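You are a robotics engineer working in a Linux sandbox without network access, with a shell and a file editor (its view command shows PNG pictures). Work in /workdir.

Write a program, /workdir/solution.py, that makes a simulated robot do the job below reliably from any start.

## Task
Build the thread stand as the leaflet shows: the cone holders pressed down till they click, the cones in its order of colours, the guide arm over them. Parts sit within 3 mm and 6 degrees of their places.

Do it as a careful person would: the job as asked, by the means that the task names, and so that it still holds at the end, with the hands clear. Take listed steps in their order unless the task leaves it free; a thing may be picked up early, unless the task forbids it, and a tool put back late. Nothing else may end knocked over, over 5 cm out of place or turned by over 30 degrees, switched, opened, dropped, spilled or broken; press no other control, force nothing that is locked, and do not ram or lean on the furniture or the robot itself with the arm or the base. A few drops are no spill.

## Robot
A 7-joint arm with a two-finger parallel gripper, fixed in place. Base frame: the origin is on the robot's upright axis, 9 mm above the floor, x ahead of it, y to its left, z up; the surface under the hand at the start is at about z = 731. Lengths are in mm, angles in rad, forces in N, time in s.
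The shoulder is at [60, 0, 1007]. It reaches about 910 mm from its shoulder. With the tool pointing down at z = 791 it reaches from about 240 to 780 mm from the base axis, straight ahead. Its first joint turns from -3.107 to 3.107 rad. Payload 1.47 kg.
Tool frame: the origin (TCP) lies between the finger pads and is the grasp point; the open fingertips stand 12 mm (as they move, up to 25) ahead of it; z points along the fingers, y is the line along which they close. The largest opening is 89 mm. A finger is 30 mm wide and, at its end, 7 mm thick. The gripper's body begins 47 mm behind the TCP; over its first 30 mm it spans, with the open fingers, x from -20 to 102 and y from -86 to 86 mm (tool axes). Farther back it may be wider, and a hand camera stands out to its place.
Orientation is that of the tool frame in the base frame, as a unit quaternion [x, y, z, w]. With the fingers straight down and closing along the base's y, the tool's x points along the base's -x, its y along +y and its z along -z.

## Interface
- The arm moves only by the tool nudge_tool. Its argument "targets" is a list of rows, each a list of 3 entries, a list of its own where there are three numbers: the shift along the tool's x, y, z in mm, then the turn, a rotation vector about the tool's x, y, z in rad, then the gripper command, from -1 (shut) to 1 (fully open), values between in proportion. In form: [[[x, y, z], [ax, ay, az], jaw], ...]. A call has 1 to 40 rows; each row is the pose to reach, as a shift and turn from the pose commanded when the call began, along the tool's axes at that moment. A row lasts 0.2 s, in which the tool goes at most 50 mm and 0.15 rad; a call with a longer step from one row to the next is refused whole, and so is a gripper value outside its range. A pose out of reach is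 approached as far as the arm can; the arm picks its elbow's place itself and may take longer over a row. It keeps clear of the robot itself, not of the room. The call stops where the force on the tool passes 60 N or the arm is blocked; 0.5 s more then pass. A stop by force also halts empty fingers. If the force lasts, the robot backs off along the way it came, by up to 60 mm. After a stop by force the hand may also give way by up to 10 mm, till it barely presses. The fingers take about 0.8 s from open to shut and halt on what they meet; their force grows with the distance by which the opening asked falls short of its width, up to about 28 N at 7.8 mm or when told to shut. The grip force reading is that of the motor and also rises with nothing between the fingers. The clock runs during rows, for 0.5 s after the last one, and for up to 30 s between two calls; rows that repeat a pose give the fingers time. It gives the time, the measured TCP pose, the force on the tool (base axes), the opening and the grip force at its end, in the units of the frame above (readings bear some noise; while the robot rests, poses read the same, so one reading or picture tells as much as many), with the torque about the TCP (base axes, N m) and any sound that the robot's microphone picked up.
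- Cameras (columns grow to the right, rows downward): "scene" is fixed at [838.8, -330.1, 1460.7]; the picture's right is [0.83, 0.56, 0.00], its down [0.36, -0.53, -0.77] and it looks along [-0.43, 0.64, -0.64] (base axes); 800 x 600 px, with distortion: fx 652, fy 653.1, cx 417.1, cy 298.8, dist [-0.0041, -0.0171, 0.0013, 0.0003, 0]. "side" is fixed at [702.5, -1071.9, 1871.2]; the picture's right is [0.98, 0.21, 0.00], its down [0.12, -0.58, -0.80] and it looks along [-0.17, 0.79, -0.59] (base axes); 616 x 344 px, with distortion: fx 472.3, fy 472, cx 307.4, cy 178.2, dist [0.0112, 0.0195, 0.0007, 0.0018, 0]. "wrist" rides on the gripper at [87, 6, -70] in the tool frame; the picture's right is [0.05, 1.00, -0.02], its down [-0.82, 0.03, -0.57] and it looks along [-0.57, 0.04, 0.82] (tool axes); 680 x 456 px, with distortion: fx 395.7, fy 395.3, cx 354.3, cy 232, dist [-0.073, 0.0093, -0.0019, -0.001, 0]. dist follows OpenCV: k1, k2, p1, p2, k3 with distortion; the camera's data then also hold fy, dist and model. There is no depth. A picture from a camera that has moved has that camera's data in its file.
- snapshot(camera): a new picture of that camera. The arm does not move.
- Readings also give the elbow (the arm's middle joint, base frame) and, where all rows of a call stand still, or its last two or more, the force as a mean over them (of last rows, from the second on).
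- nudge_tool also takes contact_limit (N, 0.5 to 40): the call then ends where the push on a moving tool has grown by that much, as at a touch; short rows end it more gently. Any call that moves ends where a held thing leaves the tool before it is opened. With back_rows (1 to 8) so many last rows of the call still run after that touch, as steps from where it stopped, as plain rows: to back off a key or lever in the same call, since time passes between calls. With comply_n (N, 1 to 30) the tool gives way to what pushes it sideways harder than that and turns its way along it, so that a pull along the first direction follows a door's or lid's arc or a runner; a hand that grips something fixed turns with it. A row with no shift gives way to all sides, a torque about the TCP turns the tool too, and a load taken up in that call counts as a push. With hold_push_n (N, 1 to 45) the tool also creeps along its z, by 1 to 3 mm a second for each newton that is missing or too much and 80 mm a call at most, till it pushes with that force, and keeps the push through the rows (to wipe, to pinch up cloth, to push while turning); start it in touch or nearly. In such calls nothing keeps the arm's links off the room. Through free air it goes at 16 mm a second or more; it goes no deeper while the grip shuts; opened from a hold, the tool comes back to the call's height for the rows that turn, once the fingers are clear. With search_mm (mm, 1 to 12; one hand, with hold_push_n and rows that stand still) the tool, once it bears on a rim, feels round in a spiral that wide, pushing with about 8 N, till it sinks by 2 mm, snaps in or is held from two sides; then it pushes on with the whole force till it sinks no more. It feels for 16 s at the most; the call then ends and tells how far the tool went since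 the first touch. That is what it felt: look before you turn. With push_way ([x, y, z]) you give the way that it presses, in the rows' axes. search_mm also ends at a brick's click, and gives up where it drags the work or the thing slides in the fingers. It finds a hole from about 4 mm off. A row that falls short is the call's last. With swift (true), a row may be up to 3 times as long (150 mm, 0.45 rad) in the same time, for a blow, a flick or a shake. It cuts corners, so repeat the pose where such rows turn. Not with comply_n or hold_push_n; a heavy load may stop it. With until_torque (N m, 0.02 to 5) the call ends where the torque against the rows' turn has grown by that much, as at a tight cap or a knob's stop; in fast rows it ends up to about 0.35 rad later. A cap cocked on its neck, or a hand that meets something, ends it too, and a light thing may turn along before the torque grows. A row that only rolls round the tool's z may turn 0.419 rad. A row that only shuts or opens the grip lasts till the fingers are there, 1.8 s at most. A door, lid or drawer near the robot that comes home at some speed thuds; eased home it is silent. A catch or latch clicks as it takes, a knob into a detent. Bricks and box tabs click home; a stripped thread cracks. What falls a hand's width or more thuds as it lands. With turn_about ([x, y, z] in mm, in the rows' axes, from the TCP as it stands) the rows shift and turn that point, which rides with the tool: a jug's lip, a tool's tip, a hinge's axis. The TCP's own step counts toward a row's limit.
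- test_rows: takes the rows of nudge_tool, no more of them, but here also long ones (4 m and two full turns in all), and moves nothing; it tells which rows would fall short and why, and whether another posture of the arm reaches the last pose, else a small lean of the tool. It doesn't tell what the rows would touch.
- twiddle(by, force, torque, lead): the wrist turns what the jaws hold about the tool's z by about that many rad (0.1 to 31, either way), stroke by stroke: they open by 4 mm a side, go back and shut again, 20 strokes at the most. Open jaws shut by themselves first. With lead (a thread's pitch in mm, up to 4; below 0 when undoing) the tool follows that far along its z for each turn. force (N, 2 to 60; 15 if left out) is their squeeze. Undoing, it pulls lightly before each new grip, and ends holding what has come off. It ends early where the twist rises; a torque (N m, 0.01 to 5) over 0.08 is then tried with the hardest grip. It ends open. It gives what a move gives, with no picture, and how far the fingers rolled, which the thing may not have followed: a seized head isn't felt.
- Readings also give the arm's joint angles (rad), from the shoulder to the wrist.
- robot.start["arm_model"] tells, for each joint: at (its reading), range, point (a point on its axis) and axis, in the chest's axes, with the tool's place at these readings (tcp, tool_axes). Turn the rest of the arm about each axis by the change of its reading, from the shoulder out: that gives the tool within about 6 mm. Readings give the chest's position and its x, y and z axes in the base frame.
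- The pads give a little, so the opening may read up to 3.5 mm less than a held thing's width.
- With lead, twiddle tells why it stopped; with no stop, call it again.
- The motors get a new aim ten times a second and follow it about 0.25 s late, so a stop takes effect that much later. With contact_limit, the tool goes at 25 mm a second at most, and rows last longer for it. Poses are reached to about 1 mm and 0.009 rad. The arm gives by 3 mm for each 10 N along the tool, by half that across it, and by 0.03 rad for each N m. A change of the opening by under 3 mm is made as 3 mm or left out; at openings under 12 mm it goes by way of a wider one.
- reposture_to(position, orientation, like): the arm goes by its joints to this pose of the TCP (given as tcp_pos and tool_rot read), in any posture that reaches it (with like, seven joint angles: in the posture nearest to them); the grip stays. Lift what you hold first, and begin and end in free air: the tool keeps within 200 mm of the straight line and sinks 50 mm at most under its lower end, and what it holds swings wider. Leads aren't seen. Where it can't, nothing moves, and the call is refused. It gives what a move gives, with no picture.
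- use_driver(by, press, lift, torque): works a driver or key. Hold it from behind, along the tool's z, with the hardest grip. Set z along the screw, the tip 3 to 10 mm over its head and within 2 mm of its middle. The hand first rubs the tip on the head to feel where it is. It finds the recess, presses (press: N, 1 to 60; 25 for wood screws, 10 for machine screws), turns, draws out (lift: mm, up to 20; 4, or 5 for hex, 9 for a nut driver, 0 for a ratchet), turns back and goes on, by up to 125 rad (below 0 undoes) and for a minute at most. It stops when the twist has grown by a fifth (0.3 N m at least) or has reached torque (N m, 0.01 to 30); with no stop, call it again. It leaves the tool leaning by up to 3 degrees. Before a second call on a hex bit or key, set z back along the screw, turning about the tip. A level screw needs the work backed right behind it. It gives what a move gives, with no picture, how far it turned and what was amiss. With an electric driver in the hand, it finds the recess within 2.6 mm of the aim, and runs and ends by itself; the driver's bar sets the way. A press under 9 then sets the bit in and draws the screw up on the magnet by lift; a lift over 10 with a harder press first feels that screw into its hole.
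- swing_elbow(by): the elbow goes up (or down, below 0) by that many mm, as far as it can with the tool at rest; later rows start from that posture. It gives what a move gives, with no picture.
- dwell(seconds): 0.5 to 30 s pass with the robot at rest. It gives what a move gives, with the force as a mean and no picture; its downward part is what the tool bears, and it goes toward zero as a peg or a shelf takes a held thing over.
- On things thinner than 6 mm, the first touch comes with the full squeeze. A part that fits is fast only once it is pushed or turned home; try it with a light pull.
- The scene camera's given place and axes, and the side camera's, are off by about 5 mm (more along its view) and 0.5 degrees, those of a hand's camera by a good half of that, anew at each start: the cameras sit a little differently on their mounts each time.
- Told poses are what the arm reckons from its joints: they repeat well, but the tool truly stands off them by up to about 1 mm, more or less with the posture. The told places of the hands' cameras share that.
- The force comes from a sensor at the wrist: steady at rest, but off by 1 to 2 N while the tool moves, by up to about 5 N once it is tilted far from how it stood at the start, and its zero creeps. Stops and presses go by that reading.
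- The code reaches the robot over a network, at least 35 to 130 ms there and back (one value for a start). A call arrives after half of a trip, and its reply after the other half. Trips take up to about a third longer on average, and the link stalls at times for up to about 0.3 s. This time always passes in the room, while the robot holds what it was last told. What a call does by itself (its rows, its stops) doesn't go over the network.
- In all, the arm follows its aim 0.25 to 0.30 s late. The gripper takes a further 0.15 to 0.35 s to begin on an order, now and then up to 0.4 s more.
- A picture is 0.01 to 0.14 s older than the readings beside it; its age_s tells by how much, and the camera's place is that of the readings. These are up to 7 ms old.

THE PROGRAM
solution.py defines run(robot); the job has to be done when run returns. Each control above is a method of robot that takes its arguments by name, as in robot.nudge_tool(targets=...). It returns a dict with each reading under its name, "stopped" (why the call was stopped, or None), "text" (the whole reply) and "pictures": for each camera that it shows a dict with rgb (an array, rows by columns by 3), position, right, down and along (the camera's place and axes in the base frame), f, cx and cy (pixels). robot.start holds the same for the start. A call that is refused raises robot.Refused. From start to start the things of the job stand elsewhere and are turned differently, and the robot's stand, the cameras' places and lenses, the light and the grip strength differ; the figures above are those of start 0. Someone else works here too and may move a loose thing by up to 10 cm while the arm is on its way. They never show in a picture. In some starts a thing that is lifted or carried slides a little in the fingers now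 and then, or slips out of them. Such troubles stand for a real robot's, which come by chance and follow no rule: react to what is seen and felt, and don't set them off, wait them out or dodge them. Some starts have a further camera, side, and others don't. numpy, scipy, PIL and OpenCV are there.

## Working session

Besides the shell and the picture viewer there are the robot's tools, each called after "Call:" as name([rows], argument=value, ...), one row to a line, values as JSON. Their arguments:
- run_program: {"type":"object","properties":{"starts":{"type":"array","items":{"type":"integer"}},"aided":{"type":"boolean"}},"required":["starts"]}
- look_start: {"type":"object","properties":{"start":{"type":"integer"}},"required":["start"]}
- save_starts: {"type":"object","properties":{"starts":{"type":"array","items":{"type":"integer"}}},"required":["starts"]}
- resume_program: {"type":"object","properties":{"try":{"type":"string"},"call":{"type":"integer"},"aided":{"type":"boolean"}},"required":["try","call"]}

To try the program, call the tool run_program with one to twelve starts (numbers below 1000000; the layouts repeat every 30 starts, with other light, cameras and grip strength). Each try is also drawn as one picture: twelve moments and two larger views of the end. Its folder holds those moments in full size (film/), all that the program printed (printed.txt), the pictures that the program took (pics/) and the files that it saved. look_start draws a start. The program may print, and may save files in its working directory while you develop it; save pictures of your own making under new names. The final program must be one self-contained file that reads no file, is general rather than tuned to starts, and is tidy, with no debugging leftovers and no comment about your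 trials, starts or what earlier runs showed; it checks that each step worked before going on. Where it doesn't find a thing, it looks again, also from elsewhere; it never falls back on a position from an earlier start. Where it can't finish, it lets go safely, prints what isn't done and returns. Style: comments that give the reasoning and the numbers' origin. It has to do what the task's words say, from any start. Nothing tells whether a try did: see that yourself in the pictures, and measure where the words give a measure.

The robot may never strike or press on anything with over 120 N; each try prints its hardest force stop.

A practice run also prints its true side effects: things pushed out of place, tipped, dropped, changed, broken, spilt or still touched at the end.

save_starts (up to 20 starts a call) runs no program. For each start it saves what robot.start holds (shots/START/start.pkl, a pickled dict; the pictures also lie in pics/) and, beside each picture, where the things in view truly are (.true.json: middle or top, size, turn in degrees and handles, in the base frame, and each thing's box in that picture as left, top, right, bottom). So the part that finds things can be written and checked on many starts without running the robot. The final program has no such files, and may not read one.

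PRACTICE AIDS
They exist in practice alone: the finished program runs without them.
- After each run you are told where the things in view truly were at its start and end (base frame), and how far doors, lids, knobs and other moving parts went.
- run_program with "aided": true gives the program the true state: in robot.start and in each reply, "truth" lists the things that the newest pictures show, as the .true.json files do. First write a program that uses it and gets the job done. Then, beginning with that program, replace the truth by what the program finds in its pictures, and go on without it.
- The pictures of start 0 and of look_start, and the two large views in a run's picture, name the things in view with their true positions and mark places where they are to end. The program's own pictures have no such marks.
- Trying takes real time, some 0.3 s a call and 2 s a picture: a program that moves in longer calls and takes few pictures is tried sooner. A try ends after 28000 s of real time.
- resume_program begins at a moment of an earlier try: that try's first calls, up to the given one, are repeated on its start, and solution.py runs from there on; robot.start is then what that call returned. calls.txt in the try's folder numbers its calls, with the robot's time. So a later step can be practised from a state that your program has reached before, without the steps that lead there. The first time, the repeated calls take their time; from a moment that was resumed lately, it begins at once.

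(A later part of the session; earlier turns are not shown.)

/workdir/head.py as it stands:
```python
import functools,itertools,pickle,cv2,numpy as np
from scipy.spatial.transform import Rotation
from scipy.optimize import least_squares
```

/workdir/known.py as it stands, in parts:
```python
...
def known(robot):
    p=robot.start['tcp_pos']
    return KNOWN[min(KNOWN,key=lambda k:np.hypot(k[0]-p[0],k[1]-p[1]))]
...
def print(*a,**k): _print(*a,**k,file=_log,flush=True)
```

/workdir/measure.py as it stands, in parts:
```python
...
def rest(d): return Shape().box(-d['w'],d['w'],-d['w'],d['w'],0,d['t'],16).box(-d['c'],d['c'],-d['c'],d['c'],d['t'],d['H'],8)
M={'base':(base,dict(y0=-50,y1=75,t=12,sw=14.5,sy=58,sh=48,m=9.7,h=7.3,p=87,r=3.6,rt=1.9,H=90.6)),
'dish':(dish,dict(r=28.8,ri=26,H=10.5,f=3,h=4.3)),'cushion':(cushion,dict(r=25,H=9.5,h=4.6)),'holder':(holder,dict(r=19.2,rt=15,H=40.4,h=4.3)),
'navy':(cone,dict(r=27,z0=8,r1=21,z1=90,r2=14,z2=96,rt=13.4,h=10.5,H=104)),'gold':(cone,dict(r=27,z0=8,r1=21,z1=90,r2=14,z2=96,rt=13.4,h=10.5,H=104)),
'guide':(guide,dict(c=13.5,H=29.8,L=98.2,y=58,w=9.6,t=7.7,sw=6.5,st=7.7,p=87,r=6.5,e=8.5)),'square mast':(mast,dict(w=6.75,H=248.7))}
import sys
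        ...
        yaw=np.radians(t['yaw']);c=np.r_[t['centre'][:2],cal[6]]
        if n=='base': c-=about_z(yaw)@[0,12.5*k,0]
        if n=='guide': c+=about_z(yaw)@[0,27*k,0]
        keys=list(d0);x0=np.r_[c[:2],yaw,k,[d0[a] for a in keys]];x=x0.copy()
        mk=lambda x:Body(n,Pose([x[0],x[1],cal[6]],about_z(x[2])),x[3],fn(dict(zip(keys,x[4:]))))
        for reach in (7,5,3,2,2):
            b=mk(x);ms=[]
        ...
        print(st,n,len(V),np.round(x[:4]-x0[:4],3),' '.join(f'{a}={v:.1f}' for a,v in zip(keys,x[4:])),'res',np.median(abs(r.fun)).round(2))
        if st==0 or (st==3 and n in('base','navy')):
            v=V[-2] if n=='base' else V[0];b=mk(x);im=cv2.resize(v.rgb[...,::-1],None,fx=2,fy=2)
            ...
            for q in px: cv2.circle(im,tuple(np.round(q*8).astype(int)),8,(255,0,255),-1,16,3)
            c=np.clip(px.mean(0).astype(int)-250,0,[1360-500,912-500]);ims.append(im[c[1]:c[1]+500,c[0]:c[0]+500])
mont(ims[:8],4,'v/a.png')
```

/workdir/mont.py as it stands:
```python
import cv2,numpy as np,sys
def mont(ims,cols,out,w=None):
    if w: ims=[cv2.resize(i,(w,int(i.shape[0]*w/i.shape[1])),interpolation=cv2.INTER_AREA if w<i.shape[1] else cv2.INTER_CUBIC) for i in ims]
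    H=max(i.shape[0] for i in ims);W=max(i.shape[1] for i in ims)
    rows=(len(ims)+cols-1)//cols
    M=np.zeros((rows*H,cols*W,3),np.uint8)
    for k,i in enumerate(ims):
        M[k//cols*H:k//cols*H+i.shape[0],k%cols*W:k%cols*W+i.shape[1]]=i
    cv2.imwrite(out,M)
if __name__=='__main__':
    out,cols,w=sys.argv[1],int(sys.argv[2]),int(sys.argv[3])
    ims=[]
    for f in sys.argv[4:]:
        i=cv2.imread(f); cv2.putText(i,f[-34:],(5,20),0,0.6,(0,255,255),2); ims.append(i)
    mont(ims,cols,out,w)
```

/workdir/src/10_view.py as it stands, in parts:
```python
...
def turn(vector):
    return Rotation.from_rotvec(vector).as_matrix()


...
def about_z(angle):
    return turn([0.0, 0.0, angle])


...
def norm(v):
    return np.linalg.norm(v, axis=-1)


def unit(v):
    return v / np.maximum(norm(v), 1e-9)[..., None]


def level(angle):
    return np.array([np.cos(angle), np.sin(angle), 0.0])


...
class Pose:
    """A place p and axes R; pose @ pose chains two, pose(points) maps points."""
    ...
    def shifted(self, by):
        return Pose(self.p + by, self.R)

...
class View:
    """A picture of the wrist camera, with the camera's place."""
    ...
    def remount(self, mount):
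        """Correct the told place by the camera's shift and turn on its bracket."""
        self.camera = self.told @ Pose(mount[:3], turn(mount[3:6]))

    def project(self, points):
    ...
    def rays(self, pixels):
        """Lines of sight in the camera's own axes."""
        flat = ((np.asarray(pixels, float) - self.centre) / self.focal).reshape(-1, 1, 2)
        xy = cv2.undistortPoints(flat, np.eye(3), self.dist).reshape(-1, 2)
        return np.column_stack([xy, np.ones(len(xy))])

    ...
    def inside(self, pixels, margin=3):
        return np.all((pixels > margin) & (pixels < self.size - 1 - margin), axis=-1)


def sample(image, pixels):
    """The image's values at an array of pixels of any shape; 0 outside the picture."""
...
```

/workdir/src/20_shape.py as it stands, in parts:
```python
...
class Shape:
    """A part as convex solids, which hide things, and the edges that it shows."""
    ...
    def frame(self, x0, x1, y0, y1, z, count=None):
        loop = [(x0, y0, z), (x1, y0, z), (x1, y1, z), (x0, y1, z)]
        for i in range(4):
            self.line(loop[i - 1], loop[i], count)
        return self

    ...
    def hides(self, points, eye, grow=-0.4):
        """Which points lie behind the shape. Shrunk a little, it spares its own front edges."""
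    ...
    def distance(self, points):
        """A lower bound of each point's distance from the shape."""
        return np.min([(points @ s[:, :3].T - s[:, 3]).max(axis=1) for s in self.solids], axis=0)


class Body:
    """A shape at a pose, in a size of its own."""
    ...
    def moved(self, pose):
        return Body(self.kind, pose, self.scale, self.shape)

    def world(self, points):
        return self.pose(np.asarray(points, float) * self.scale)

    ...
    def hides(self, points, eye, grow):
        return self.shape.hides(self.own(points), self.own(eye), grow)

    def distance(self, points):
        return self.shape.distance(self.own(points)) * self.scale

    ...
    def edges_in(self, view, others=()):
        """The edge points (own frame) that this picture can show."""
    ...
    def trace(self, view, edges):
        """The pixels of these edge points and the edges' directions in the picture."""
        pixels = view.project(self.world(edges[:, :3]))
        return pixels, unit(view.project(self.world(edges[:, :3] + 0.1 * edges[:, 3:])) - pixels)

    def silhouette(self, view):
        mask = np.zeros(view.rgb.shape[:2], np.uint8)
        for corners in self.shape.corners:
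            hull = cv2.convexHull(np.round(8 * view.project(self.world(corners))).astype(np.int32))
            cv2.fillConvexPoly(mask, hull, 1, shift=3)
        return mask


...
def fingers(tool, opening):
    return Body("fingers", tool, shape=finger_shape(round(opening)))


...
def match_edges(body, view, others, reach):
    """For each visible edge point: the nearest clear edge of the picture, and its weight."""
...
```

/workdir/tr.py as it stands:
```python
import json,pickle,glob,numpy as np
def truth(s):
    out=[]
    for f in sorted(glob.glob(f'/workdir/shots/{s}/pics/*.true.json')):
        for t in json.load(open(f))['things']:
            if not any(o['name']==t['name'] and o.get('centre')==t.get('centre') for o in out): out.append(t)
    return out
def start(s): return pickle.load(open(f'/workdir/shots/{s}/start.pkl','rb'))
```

View /workdir/v/a.png

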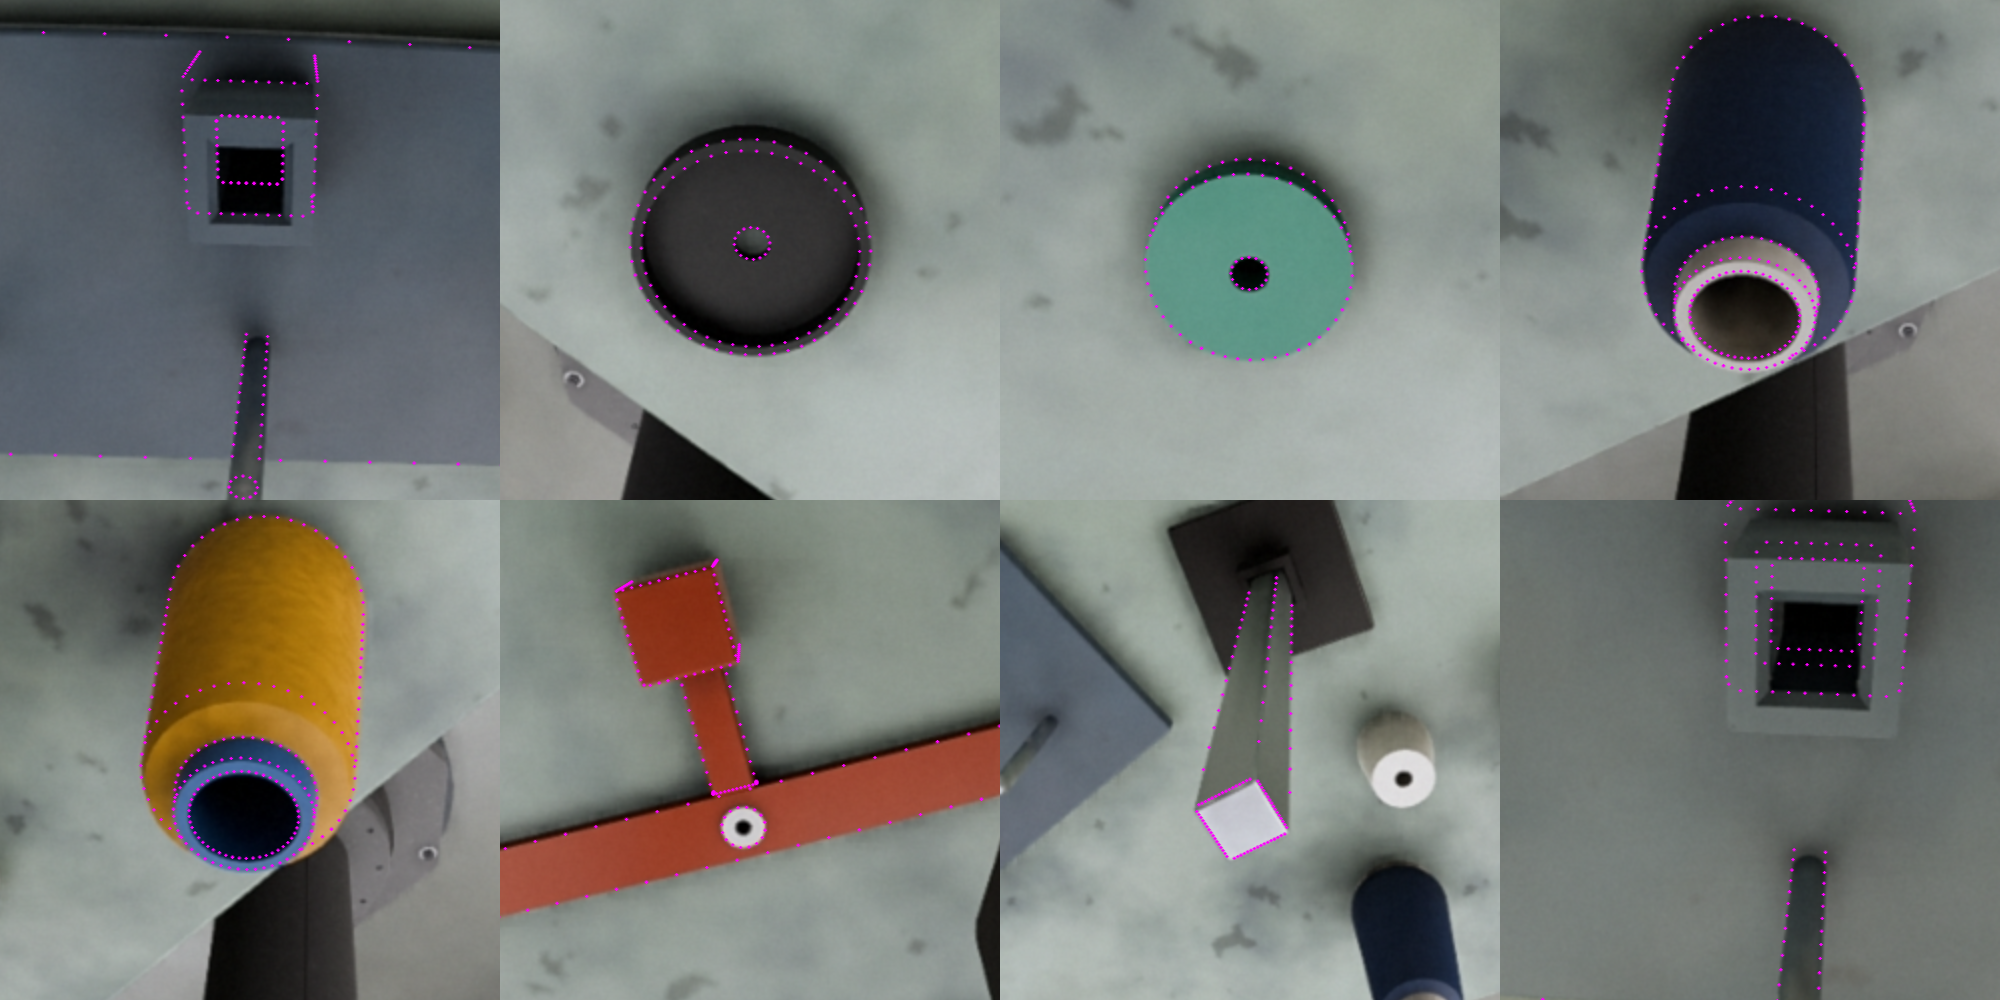

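```bash
cd /workdir; sed -i "s/dict(y0=-50,y1=75,t=12,sw=14.5,sy=58,sh=48,m=9.7,h=7.3,p=87,r=3.6,rt=1.9,H=90.6)/dict(y0=-47,y1=78,t=11,sw=13.7,sy=55,sh=50.8,m=9.3,h=6.9,p=89.9,r=3.3,rt=1.8,H=90.6)/; s/0,12.5\*k,0/0,15.5*k,0/; s/z0=8,r1=21,z1=90,r2=14,z2=96,rt=13.4,h=10.5/z0=11,r1=20,z1=96,r2=13.3,z2=98,rt=12.6,h=9.9/g; s/dict(c=13.5,H=29.8,L=98.2,y=58,w=9.6,t=7.7,sw=6.5,st=7.7,p=87,r=6.5,e=8.5)/dict(c=11.6,H=29.8,L=98.2,y=59.7,w=9.6,t=5.8,sw=5.8,st=5.8,p=87,r=5.8,e=7.2)/; s/0,27\*k,0/0,28.9*k,0/" measure.py; sed -i "s/if st==0 or (st==3 and n in('base','navy')):/if n=='base' or (st==0 and n=='gold'):/; s/c=np.clip(px.mean(0).astype(int)-250/c=np.clip(px.mean(0).astype(int)-[250,150 if n=='base' else 250]/" measure.py; python3 measure.py | grep -E "base|navy|gold|guide"
```

```text
0 base 6 [ 5.300e-02 -2.409e+00  1.000e-03  6.000e-03] y0=-44.9 y1=79.1 t=12.0 sw=13.6 sy=55.7 sh=49.5 m=6.8 h=6.9 p=88.3 r=-0.0 rt=1.6 H=90.4 res 0.26
0 navy 2 [ 0.703 -0.524 -0.    -0.   ] r=26.8 z0=13.2 r1=19.3 z1=95.3 r2=13.4 z2=97.9 rt=12.6 h=9.8 H=103.8 res 0.45
0 gold 2 [-0.156 -0.963 -0.    -0.   ] r=26.9 z0=11.5 r1=19.6 z1=94.9 r2=13.2 z2=97.1 rt=12.5 h=9.8 H=103.6 res 0.49
0 guide 13 [ 0.816 -0.596  0.006 -0.   ] c=11.3 H=28.1 L=98.1 y=59.4 w=9.7 t=5.2 sw=6.1 st=2.6 p=86.5 r=5.9 e=7.0 res 0.32
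3 base 6 [ 1.779 -0.158  0.01  -0.004] y0=-47.7 y1=77.3 t=12.5 sw=13.6 sy=53.3 sh=51.5 m=9.0 h=6.8 p=90.6 r=3.3 rt=4.4 H=92.6 res 0.19
3 navy 2 [ 0.856 -0.367  0.    -0.   ] r=27.3 z0=11.3 r1=19.4 z1=95.0 r2=13.4 z2=97.0 rt=12.7 h=10.0 H=103.8 res 0.18
3 guide 13 [ 0.697  0.695  0.009 -0.   ] c=11.6 H=28.9 L=97.9 y=59.9 w=9.7 t=6.0 sw=5.7 st=5.3 p=87.1 r=5.9 e=7.5 res 0.3
4 base 6 [1.007 0.135 0.002 0.004] y0=-48.5 y1=75.8 t=10.5 sw=13.6 sy=52.5 sh=49.2 m=6.7 h=6.7 p=89.7 r=3.2 rt=4.3 H=91.9 res 0.25
4 gold 2 [ 0.116 -0.316 -0.    -0.   ] r=26.6 z0=12.2 r1=19.1 z1=95.4 r2=13.0 z2=97.6 rt=12.4 h=9.6 H=104.0 res 0.22
4 guide 14 [-0.006  0.377  0.006 -0.   ] c=11.1 H=29.5 L=96.3 y=59.4 w=8.3 t=7.2 sw=6.2 st=3.7 p=86.3 r=6.0 e=7.1 res 0.34
```

View /workdir/v/a.png

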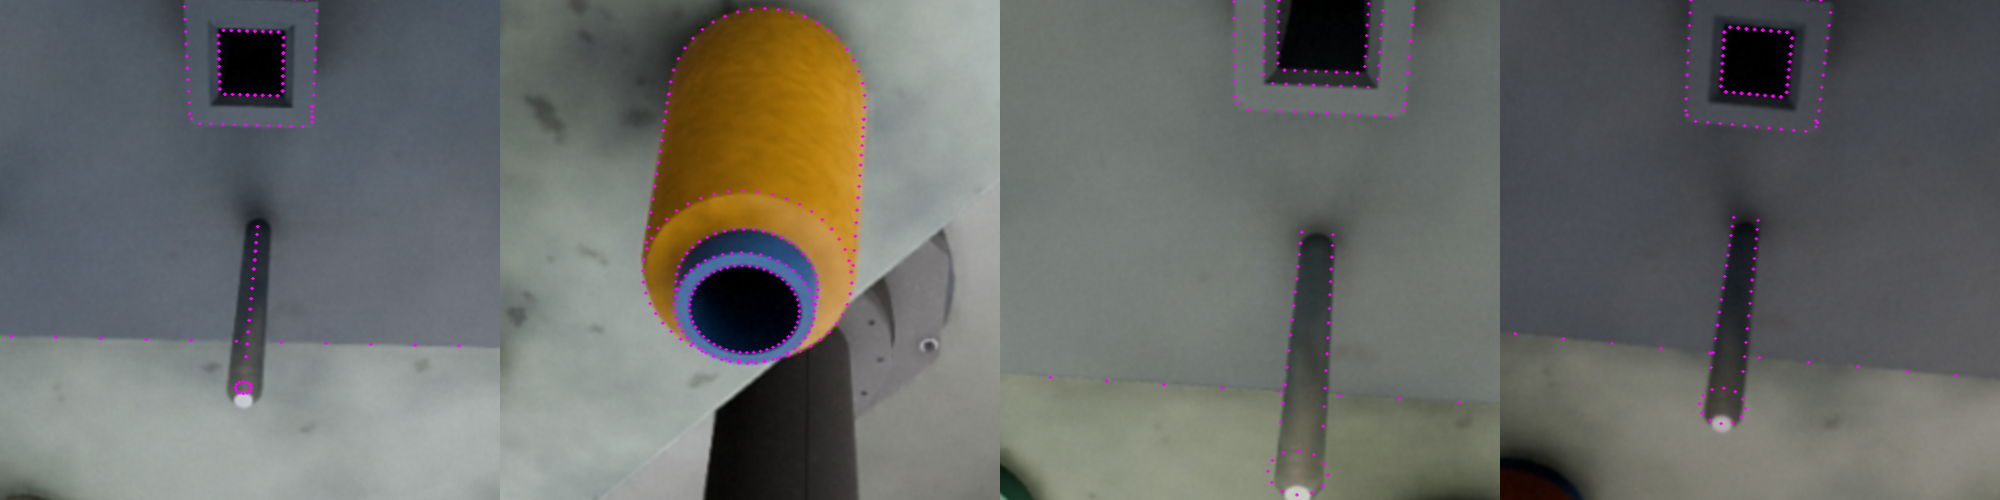

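```bash
cd /workdir; sed -i "s/y0=-47,y1=78,t=11,sw=13.7,sy=55,sh=50.8,m=9.3,h=6.9,p=89.9/y0=-41.4,y1=83.7,t=11.5,sw=13.7,sy=59.6,sh=50.3,m=9.1,h=6.8,p=86.7/; s/0,15.5\*k,0/0,21.1*k,0/; s/for reach in (7,5,3,2,2)/for reach in (4,3,2,2,1.5)/" measure.py; python3 measure.py | grep -E "base"
cat > col.py <<'E'
exec(open('head.py').read()+open('src/10_view.py').read()+open('src/20_shape.py').read())
from tr import *
import collections
D=collections.defaultdict(list)
for s in range(40):
    d=start(s);T=truth(s)
    for cam in('wrist',):
        v=View(d['pictures'][cam],Pose(d['tcp_pos'],Rotation.from_quat(d['tool_rot']).as_matrix()),89,np.zeros(6))
        z=[t for t in T if 'dish' in t['name']][0]['foot_top_z'][0]
        L=np.log(cv2.GaussianBlur(v.rgb.astype(np.float32),(0,0),1)+6)
        def get(P):
            P=np.array(P,float);uv=v.project(P);ok=v.inside(uv)&~fingers(v.tool,89).hides(P,v.camera.p,4)
            return sample(L,uv[ok]) if ok.sum() else np.zeros((0,3))
        ring=np.array([level(a) for a in np.linspace(0,6.28,12)])
        tab=get(np.vstack([np.r_[t['centre'][:2],z]+r*ring for t in T for r in(45,55) if 'spool' in t['name'] or 'holder' in t['name']]))
        if len(tab)<10: continue
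        t0=np.median(tab,0);D['tableabs'].append([t0[0]-t0[1],t0[2]-t0[1],t0[1]])
        for t in T:
            c=np.r_[t['centre'][:2],t['foot_top_z'][1]];n=t['name']
            if 'spool' in n: P=c+14*ring
            elif 'holder' in n: P=c+9*ring
            elif 'stitch' in n: P=np.array(t['centre'])-[0,0,15]+8*ring+15*unit((v.camera.p-c)*[1,1,0])
            elif 'base' in n: P=np.r_[c[:2],z+12]+45*ring
            elif 'guide' in n: P=[np.r_[c[:2],z+6]+about_z(np.radians(t['yaw']))@[x,-31,0] for x in np.linspace(-70,70,12)]
            elif 'square' in n: P=np.r_[c[:2],z+8]+28*ring
            else: continue
            g=get(P)
            if len(g)==12:
                g=np.median(g,0)-t0;D[n].append([g[0]-g[1],g[2]-g[1],g[1]])
for k,v in D.items():
    print(f'{k:22s}',len(v),*[np.round(np.percentile(np.array(v)[:,i],[0,10,50,90,100]),2) for i in range(3)])
E
python3 col.py
```

```text
0 base 6 [ 0.808 -0.575 -0.     0.006] y0=-41.4 y1=82.8 t=11.9 sw=13.6 sy=59.2 sh=49.3 m=6.8 h=6.9 p=86.5 r=3.7 rt=1.9 H=90.3 res 0.21
3 base 6 [ 0.638 -0.095  0.009 -0.003] y0=-41.0 y1=84.0 t=12.4 sw=13.6 sy=60.0 sh=51.6 m=9.0 h=6.8 p=87.0 r=3.8 rt=1.9 H=90.3 res 0.18
4 base 6 [-0.24  -0.085  0.001  0.005] y0=-41.7 y1=82.7 t=10.5 sw=13.6 sy=59.3 sh=49.7 m=8.9 h=6.6 p=86.4 r=3.6 rt=1.9 H=89.0 res 0.25
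tableabs               40 [-0.17 -0.13 -0.07 -0.02  0.01] [-0.21 -0.15 -0.08 -0.01  0.04] [4.71 4.82 4.95 5.15 5.22]
spool cushion          63 [-0.56 -0.51 -0.38 -0.28 -0.18] [-0.1  -0.08 -0.04  0.02  0.08] [-0.1  -0.06  0.08  0.18  0.28]
square mast            20 [-0.02  0.03  0.11  0.17  0.26] [-0.14 -0.07  0.    0.03  0.05] [-2.2  -2.08 -1.81 -1.27 -0.63]
thread guide arm       19 [0.92 0.93 1.14 1.31 1.4 ] [-1.71 -0.99 -0.58 -0.24 -0.13] [-1.29 -1.18 -0.99 -0.8  -0.68]
cone holder            54 [-0.15  0.05  0.09  0.11  0.45] [-0.25  0.02  0.04  0.09  0.3 ] [-1.06  0.1   0.24  0.43  0.5 ]
thread stand base      25 [-0.14 -0.12 -0.08 -0.05 -0.02] [0.14 0.15 0.19 0.23 0.26] [-0.71 -0.67 -0.51 -0.36 -0.27]
spool dish             57 [0.01 0.04 0.08 0.1  0.12] [0.02 0.03 0.07 0.11 0.15] [-1.75 -1.65 -1.34 -1.08 -0.89]
gold topstitch cone    12 [0.11 0.3  0.41 0.45 0.47] [-2.57 -2.35 -1.77 -1.15 -0.27] [-0.54 -0.43 -0.29 -0.16 -0.09]
rust topstitch cone    17 [0.73 0.78 0.9  0.98 1.04] [-2.22 -2.13 -1.51 -1.01 -0.85] [-1.31 -1.21 -1.05 -0.77 -0.74]
navy topstitch cone    22 [-0.59 -0.53 -0.35 -0.24 -0.13] [0.32 0.45 0.52 0.62 0.65] [-1.71 -1.49 -1.28 -1.04 -0.72]
```

```bash
cd /workdir; cat > src/25_fit.py <<'E'
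def varied(body, step, axes):
    """The body shifted by step[:3], turned by step[3:6] (both in these axes), grown by step[6]."""
    pose = Pose(body.pose.p + axes @ step[:3], turn(axes @ step[3:6]) @ body.pose.R)
    return Body(body.kind, pose, body.scale + step[6], body.shape)


def refine(body, views, slack, others=(), axes=np.eye(3), reaches=(5, 3, 2, 2), mount=None):
    """Least-squares fit of the body's edges to the pictures' edges.

    slack is how far each entry of the step in varied() may be off, 0 for what is known. Six
    more entries free the camera's mount, which is then corrected in place.
    """
    slack = np.array(slack, float)
    free, step = np.flatnonzero(slack), np.zeros(len(slack))
    if mount is not None:
        step[7:] = mount

    def misses(step, matches):
        trial = varied(body, step, axes)
        for view in views if mount is not None else ():
            view.remount(step[7:])
        return np.concatenate([np.sum((view.project(trial.world(edges[:, :3])) - seen) * across, 1)
                               for view, (edges, seen, across, _) in zip(views, matches)])

    for reach in reaches:
        matches = [match_edges(varied(body, step, axes), view, others, reach) for view in views]
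        strength = np.concatenate([m[3] for m in matches])
        for _ in range(3):
            miss = misses(step, matches)
            slopes = np.column_stack([misses(step + 1e-3 * slack * (np.arange(len(step)) == i),
                                             matches) - miss for i in free]) / 1e-3
            # Neighbouring points err together, so each counts as good to 2 px only.
            weighted = slopes.T * strength / (1 + (3 * miss / reach) ** 2) / 4
            step[free] -= slack[free] * np.linalg.solve(
                weighted @ slopes + np.eye(len(free)), weighted @ miss + step[free] / slack[free])
        misses(step, matches)
    if mount is not None:
        mount[:] = step[7:]
    return varied(body, step, axes)


def support(body, views, others=()):
    """The share of the body's visible edges that the pictures show within about a pixel."""
    votes = [np.zeros(3)]
    for view in views:
        edges, seen, _, weight = match_edges(body, view, others, 2.5)
        miss = norm(view.project(body.world(edges[:, :3])) - seen)
        votes.append(weight * np.exp(-0.5 * miss ** 2))
    return np.concatenate(votes).mean()


def scan(body, views, turns, shifts, others=(), pivot=None, blur=1.5, keep=4):
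    """Try every turn with every shift; the few bodies whose edges lie best on the pictures'."""
    pivot = body.pose.p if pivot is None else pivot
    turned = [body.moved(Pose(pivot + R @ (body.pose.p - pivot), R @ body.pose.R)) for R in turns]
    score = np.zeros((len(turns), len(shifts)))
    for view in views:
        soft = cv2.GaussianBlur(view.tone, (0, 0), blur)
        slope_y, slope_x = np.gradient(soft, axis=(0, 1))
        for i, trial in enumerate(turned):
            edges = trial.edges_in(view, others)
            if len(edges):
                along = trial.trace(view, edges)[1]
                pixels = view.project(trial.world(edges[:, :3]) + shifts[:, None])
                edge = blur * norm(sample(slope_x, pixels) * along[:, 1:]
                                   - sample(slope_y, pixels) * along[:, :1])
                score[i] += (edge / (edge + 0.3)).mean(axis=1)
    best = []
    for _ in range(keep):
        i, j = np.unravel_index(score.argmax(), score.shape)
        best.append(turned[i].moved(turned[i].pose.shifted(shifts[j])))
        score[max(i - 1, 0):i + 2, norm(shifts - shifts[j]) < 2.5] = 0
    return best


def lattice(*ranges):
    """All combinations of the values in the ranges, one to a row."""
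    return np.array(list(itertools.product(*ranges)), float)


def span(limit, step):
    return step * np.arange(-round(limit / step), round(limit / step) + 1)


E
cat > src/30_parts.py <<'E'
# ---------------------------------------------------------------- the parts
# Measured from close pictures, in mm, for a base 260 mm long. A set differs from these by one
# common factor, which is measured on its base. A part's origin is under its hole, on its foot.

PLATE_TOP, PIN_TOP, PIN_PITCH = 11.6, 90.5, 86.7
SOCKET_Y, SOCKET_TOP = 59.7, 50.1       # the socket stands behind the middle pin
DISH_FLOOR, REST_FLOOR, REST_TOP = 3.6, 7.6, 34.7
CONES = ("gold", "rust", "navy")
HEIGHT = {"dish": 10.5, "cushion": 9.6, "holder": 40.4, "mast": 241.0, "guide": 29.8,
          **dict.fromkeys(CONES, 104.0)}
COUNT = {"dish": 3, "cushion": 3, "holder": 3, "gold": 1, "rust": 1, "navy": 1,
         "guide": 1, "rest": 1}
PAGE_WIDTH, PAGE_HEIGHT, PAGE_SLOPE = 420.0, 315.0, np.radians(57.0)   # the same for all sets


def make_shapes():
    base = Shape().box(-130, 130, -41.4, 83.7, 0, PLATE_TOP)
    base.box(-13.6, 13.6, SOCKET_Y - 13.6, SOCKET_Y + 13.6, PLATE_TOP, SOCKET_TOP, 8)
    base.frame(-6.8, 6.8, SOCKET_Y - 6.8, SOCKET_Y + 6.8, SOCKET_TOP - 0.3, 8)
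    guide = Shape().box(-11.5, 11.5, -11.5, 11.5, 0, HEIGHT["guide"])
    guide.box(-98.2, 98.2, -SOCKET_Y - 9.6, -SOCKET_Y + 9.6, 0, 5.8)
    guide.box(-5.8, 5.8, -SOCKET_Y + 9.6, -11.5, 0, 5.8)
    for x in (-PIN_PITCH, 0, PIN_PITCH):
        base.cone(3.7, PLATE_TOP, 3.7, PIN_TOP - 0.1, x).ring(1.9, PIN_TOP, x)
        guide.ring(5.9, 7.2, x, -SOCKET_Y)
    cone = Shape().cone(21, 0, 27, 11).cone(27, 11, 19.3, 95.2).cone(13.3, 95.2, 12.6, 104)
    cone.ring(27, 11).ring(19.3, 95.2).ring(12.6, 104).ring(9.8, 104)
    return {
        "base": base, "guide": guide, **dict.fromkeys(CONES, cone),
        "dish": Shape().cone(28.7, 0, 28.7, 10.5).ring(28.7, 0).ring(28.7, 10.5).ring(26, 10.5),
        "cushion": Shape().cone(24.9, 0, 24.9, 9.6).ring(24.9, 0).ring(24.9, 9.6).ring(4.4, 9.6),
        "holder": Shape().cone(19.3, 0, 15, 40.4).ring(19.3, 0).ring(15, 40.4).ring(4.1, 40.4),
        "mast": Shape().box(-6.6, 6.6, -6.6, 6.6, 0, 241, 16).frame(-6.6, 6.6, -6.6, 6.6, 0, 16),
        "rest": Shape().box(-38.5, 38.5, -38.5, 38.5, 0, REST_FLOOR)
                       .box(-13, 13, -13, 13, REST_FLOOR, REST_TOP, 1),
        "leaflet": Shape().box(-PAGE_WIDTH / 2, PAGE_WIDTH / 2, 0, PAGE_HEIGHT, -2, 0),
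    }


SHAPES = make_shapes()
PAINT = {"dish": "black", "rest": "black", "cushion": "teal", "holder": "white", "base": "slate",
         "gold": "gold", "rust": "red", "guide": "red", "navy": "navy", "leaflet": "paper"}
SYMMETRY = {"base": np.pi, "guide": 2 * np.pi, "rest": np.pi / 2, "leaflet": 2 * np.pi}


# ---------------------------------------------------------------- finding parts by their colour

def ramp(value, low, high):
    return np.clip((value - low) / (high - low), 0, 1)


def tints(view):
    """Per pixel the logarithms of red/green, of blue/green and of green."""
    logs = np.log(cv2.GaussianBlur(view.rgb.astype(np.float32), (0, 0), 1.2) + 6)
    return np.dstack([logs[..., 0] - logs[..., 1], logs[..., 2] - logs[..., 1], logs[..., 1]])


def bench_tint(views, middle):
    """The commonest tint round the middle of the work, which is that of the bench top."""
    points = middle + lattice(span(300, 6), span(300, 6), [0])
    values = []
    for view in views:
        pixels = view.project(points)
        values.append(sample(tints(view), pixels[view.inside(pixels)])[:, :2])
    values = np.vstack(values)
    # The top is greener than the floor and the leaflet, so the search begins on the green side.
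    tint = np.median(values[values.sum(axis=1) < np.median(values.sum(axis=1))], axis=0)
    for _ in range(5):
        tint = np.median(values[norm(values - tint) < 0.05], axis=0)
    return tint


def paints(view, tint):
    """For each paint a map, 0 to 1, of where it shows.

    All is relative to the bench top, which takes out the light and the camera's cast. The
    limits lie between the paints' measured ranges.
    """
    values = tints(view)
    off = norm(values[..., :2] - tint)
    bench = np.median(values[(off < max(0.04, np.percentile(off, 3)))], axis=0)
    red, blue, light = np.moveaxis(values - bench, 2, 0)
    cool = blue - red
    warm = ramp(-cool, 0.45, 0.85)
    yellow = ramp((1 - np.exp(blue)) / np.maximum(np.exp(red) - np.exp(blue), 0.05), 0.40, 0.50)
    teal = ramp(-red - blue, 0.04, 0.14) * ramp(-red, 0.07, 0.16)
    navy = ramp(cool, 0.33, 0.50) * ramp(-light, 0.45, 0.85) * (1 - teal)
    white = ramp(red - 0.3 * blue, 0.02, 0.05) * ramp(light, -0.9, -0.5) * ramp(cool, -0.5, -0.3)
    maps = {
        "black": ramp(-light, 0.35, 0.75) * ramp(-cool, -0.20, -0.10) * ramp(cool, -0.6, -0.35),
        "slate": ramp(cool, 0.07, 0.16) * ramp(-light, -0.1, 0.1) * (1 - teal) * (1 - navy / 2),
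        "teal": teal, "navy": navy, "gold": warm * yellow, "red": warm * (1 - yellow),
        "white": white, "paper": white * ramp(light, 0.0, 0.2),
    }
    return {name: value.astype(np.float32) for name, value in maps.items()}


def slide_onto(body, view, paint, pad):
    """Slide the body over the bench to where its silhouette is fullest of its paint and the
    band round it emptiest. paint is the map padded by pad px. Gives (score, body)."""
    pixels = view.project(body.corners())
    reach = int(np.clip(0.35 * np.ptp(pixels, axis=0).max(), 8, 60))
    band = max(3, reach // 5)
    low = np.floor(pixels.min(axis=0)).astype(int) - band - 1
    high = np.ceil(pixels.max(axis=0)).astype(int) + band + 1
    if np.any(low - reach < -pad) or np.any(high + reach > view.size + pad):
        return 0.0, body
    layers = []
    for corners in body.shape.corners:
        hull = cv2.convexHull((8 * (view.project(body.world(corners)) - low)).astype(np.int32))
        layers.append(cv2.fillConvexPoly(np.zeros((high - low)[::-1], np.uint8), hull, 1, shift=3))
    inner = np.max(layers, axis=0)
    outer = cv2.dilate(inner, cv2.getStructuringElement(cv2.MORPH_ELLIPSE, (2 * band + 1,) * 2))
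    outer -= inner
    if body.kind in CONES:
        inner -= layers[-1]     # the tube's end has another colour than the thread
    template = (inner / max(inner.sum(), 1) - 0.8 * outer / outer.sum()).astype(np.float32)
    (x0, y0), (x1, y1) = low - reach + pad, high + reach + pad
    _, score, _, at = cv2.minMaxLoc(cv2.matchTemplate(paint[y0:y1, x0:x1], template, cv2.TM_CCORR))
    middle = body.middle()
    there = view.hit(view.rays(view.project(middle) + np.array(at) - reach), middle[2])[0]
    return score, body.moved(body.pose.shifted(there - middle))


def spot(view, model, yaws, wanted, others=()):
    """Where the picture may show this model, turned by any of the yaws: [(score, body)].

    wanted(point) limits the search. The model's pose gives its height and how it lies.
    """
    pad, paint = 400, view.paint[PAINT[model.kind]].copy()
    # What is hidden or outside the picture speaks neither for a part nor against it.
    hidden = cv2.dilate(np.max([b.silhouette(view) for b in
                                [fingers(view.tool, view.opening), *others]], axis=0),
                        np.ones((9, 9))) > 0
    paint[hidden] = 0
    height = model.middle()[2]
    girth = {"guide": 25, "base": 150, "leaflet": 400}.get(model.kind, 40)
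    sigma = 0.25 * girth * view.focal[0] / max(view.camera.p[2] - height, 100)
    soft = cv2.GaussianBlur(cv2.resize(paint, None, fx=0.25, fy=0.25, interpolation=cv2.INTER_AREA),
                            (0, 0), sigma / 4)
    peaks = (soft >= cv2.dilate(soft, np.ones((2 * int(sigma / 4) + 3,) * 2))) & (soft > 0.3)
    seeds = np.argwhere(peaks)[np.argsort(-soft[peaks])][:, ::-1] * 4 + 1.5
    paint[hidden] = 0.4
    paint = np.pad(paint, pad, constant_values=0.4)
    found = []
    for seed in view.hit(view.rays(seeds), height) if len(seeds) else ():
        if not wanted(seed) or any(s > 0.6 and b.distance(seed[None])[0] < 15 for s, b in found):
            continue
        trials = []
        for yaw in yaws:
            body = model.moved(Pose(model.pose.p, about_z(yaw) @ model.pose.R))
            trials.append(slide_onto(body.moved(body.pose.shifted(seed - body.middle())),
                                     view, paint, pad))
        # A second slide, now that the silhouette is drawn from the right viewpoint.
        trials = sorted(trials, key=lambda t: -t[0])[:4]
        found.append(max((slide_onto(b, view, paint, pad) for _, b in trials), key=lambda t: t[0]))
    return sorted([(s, b) for s, b in found if s > 0.35 and wanted(b.middle())],
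                  key=lambda t: -t[0])


E
cat > t_spot.py <<'E'
import glob,sys,time
exec(open('head.py').read()+''.join(open(f).read() for f in sorted(glob.glob('src/[123]*.py'))))
from tr import *
from mont import mont
for s in range(40):
    d=start(s);c=d['pictures']['scene'];m=c['position']+c['along']*(740-c['position'][2])/c['along'][2]
    T=truth(s);az=[np.arctan2(t['centre'][1],t['centre'][0]-60) for t in T];a=np.arctan2(m[1],m[0]-60)
    print(f'({np.hypot(m[0]-60,m[1]):.0f} {min(az)-a:.1f} {max(az)-a:.1f})',end=' ')
print()
for run in ['004_start0','005_start3','005_start4','004_start7','004_start8','004_start13']:
    st=int(run.split('start')[1]);T=truth(st)+[t for t in (truth(st+30) if st<10 else []) if 'stand' in t['name']]
    P=pickle.load(open(f'runs/{run}/views.pkl','rb'))
    V=[View(p,Pose(p['p'],p['R']),p['opening'],np.zeros(6)) for p in P if p['tag']=='survey']
    c=start(st)['pictures']['scene'];m=c['position']+c['along']*(740-c['position'][2])/c['along'][2]
    tint=bench_tint(V,m)
    for v in V:v.paint=paints(v,tint)
    if st==8:
        v=V[4];mont([v.rgb[...,::-1]]+[cv2.cvtColor((v.paint[k]*255).astype(np.uint8),8) for k in v.paint],3,'v/a.png',500)
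    print(run,tint)
    for kind in PAINT:
        t0=time.time();out=[]
        R=turn([PAGE_SLOPE,0,0]) if kind=='leaflet' else None
        for i,v in enumerate(V):
            for sc,b in spot(v,Body(kind,Pose([0,0,740],R),1.02),np.arange(0,SYMMETRY.get(kind,0.01),np.pi/24),lambda p:200<norm(p[:2]-[60,0])<1000):
                nm={'rest':'square'}.get(kind,kind);e=min([norm(b.middle()[:2]-t['centre'][:2]) for t in T if nm in t['name']]+[999])
                out.append((sc,e))
        print(f'  {kind:8s} {time.time()-t0:.1f}s true',' '.join(f'{s:.2f}/{e:.0f}' for s,e in out if e<25),'| false',' '.join(f'{s:.2f}' for s,e in sorted(out)[::-1] if e>=25)[:40])
E
python3 t_spot.py
```

```text
(488 -0.9 0.7) (491 -0.9 0.7) (611 -0.5 1.0) (594 -0.7 0.9) (474 -0.8 1.0) (365 -0.8 1.2) (451 -1.1 1.0) (450 -0.7 1.1) (424 -0.9 1.1) (567 -0.8 0.8) (635 -0.7 0.8) (502 -0.8 0.8) (473 -0.8 0.8) (378 -1.0 1.0) (494 -1.0 0.7) (464 -0.7 1.1) (579 -0.8 0.7) (518 -0.8 0.7) (553 -0.9 0.6) (546 -0.8 0.7) (691 -0.7 0.8) (475 -0.9 0.7) (406 -1.2 0.7) (450 -1.0 0.6) (611 -0.9 0.8) (583 -0.7 0.9) (371 -0.9 0.9) (405 -1.0 0.8) (535 -1.0 0.8) (533 -0.8 0.7) (511 -0.9 0.7) (482 -0.8 0.8) (491 -0.8 0.7) (545 -0.9 0.7) (515 -1.0 0.9) (435 -0.7 1.2) (377 -1.1 1.0) (489 -0.7 1.0) (422 -1.2 0.9) (575 -0.7 0.8) 
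004_start0 [-0.06886891 -0.04892344]
  dish     0.2s true 0.90/7 0.90/2 0.90/4 0.91/2 0.91/4 0.76/4 0.91/2 0.47/5 0.89/7 | false 0.51 0.51 0.50 0.49 0.49 0.48 0.45 0.45 
  rest     1.7s true 0.85/7 0.85/5 0.84/3 0.86/1 0.84/7 | false 0.52 0.52 0.52 0.49 0.49 0.48 0.48 0.48 
  cushion  0.1s true 0.93/2 0.93/4 0.92/3 0.95/1 0.93/2 0.92/1 0.94/3 0.92/7 | false 0.50 0.50 0.50 0.43 0.43 0.43 0.43 0.43 
  holder   8.2s true 0.48/10 0.88/3 0.88/9 0.88/6 0.89/4 0.89/2 0.89/3 0.92/1 0.89/2 0.47/6 0.89/5 0.77/6 | false 0.59 0.50 0.49 0.49 0.48 0.47 0.47 0.46 
  base     0.6s true 0.74/6 0.88/6 0.88/2 0.55/4 | false 
  gold     0.0s true 0.81/6 0.77/4 0.68/2 0.83/1 0.47/7 | false 
  rust     0.1s true 0.80/5 0.71/2 0.73/1 0.83/2 | false 0.37
  guide    2.0s true 0.71/5 0.73/1 0.72/2 | false 0.42
  navy     0.0s true 0.36/4 0.50/2 | false 
  leaflet  2.5s true  | false 0.41 0.37 0.37 0.37 0.36
005_start3 [-0.04128465 -0.15254763]
  dish     0.3s true 0.55/5 0.56/5 0.55/7 0.58/12 0.56/9 0.55/4 0.63/15 0.61/14 0.58/7 0.67/15 0.56/11 0.59/14 | false 0.52 0.52 0.51 0.50 0.50 0.50 0.46 0.45 
  rest     2.6s true 0.62/1 0.57/9 0.57/3 0.56/3 0.61/11 | false 0.60 0.59 0.58 0.57 0.56 0.56 0.56 0.56 
  cushion  0.0s true 0.56/6 0.55/8 0.54/6 0.56/3 0.54/8 0.54/2 0.61/9 0.57/10 0.56/9 0.60/15 | false 0.40
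  holder   0.9s true 0.44/6 0.41/9 0.46/5 0.37/13 0.53/8 | false 0.55 0.47 0.46 0.46 0.45 0.45 0.45 0.43 
  base     0.3s true 0.60/13 0.59/17 0.51/10 | false 
  gold     0.0s true 0.61/1 0.61/6 0.63/6 0.79/11 | false 
  rust     0.0s true 0.71/3 0.65/6 | false 0.38
  guide    1.8s true 0.79/5 0.76/9 0.75/16 | false 
  navy     0.0s true 0.64/5 0.70/8 | false 
  leaflet  0.0s true  | false Traceback (most recent call last):
  File "/workdir/t_spot.py", line 15, in <module>
    tint=bench_tint(V,m)
  File "<string>", line 456, in bench_tint
  File "<string>", line 129, in sample
cv2.error: OpenCV(4.12.0) /io/opencv/modules/imgproc/src/imgwarp.cpp:1703: error: (-215:Assertion failed) !_map1.empty() in function 'remap'
```

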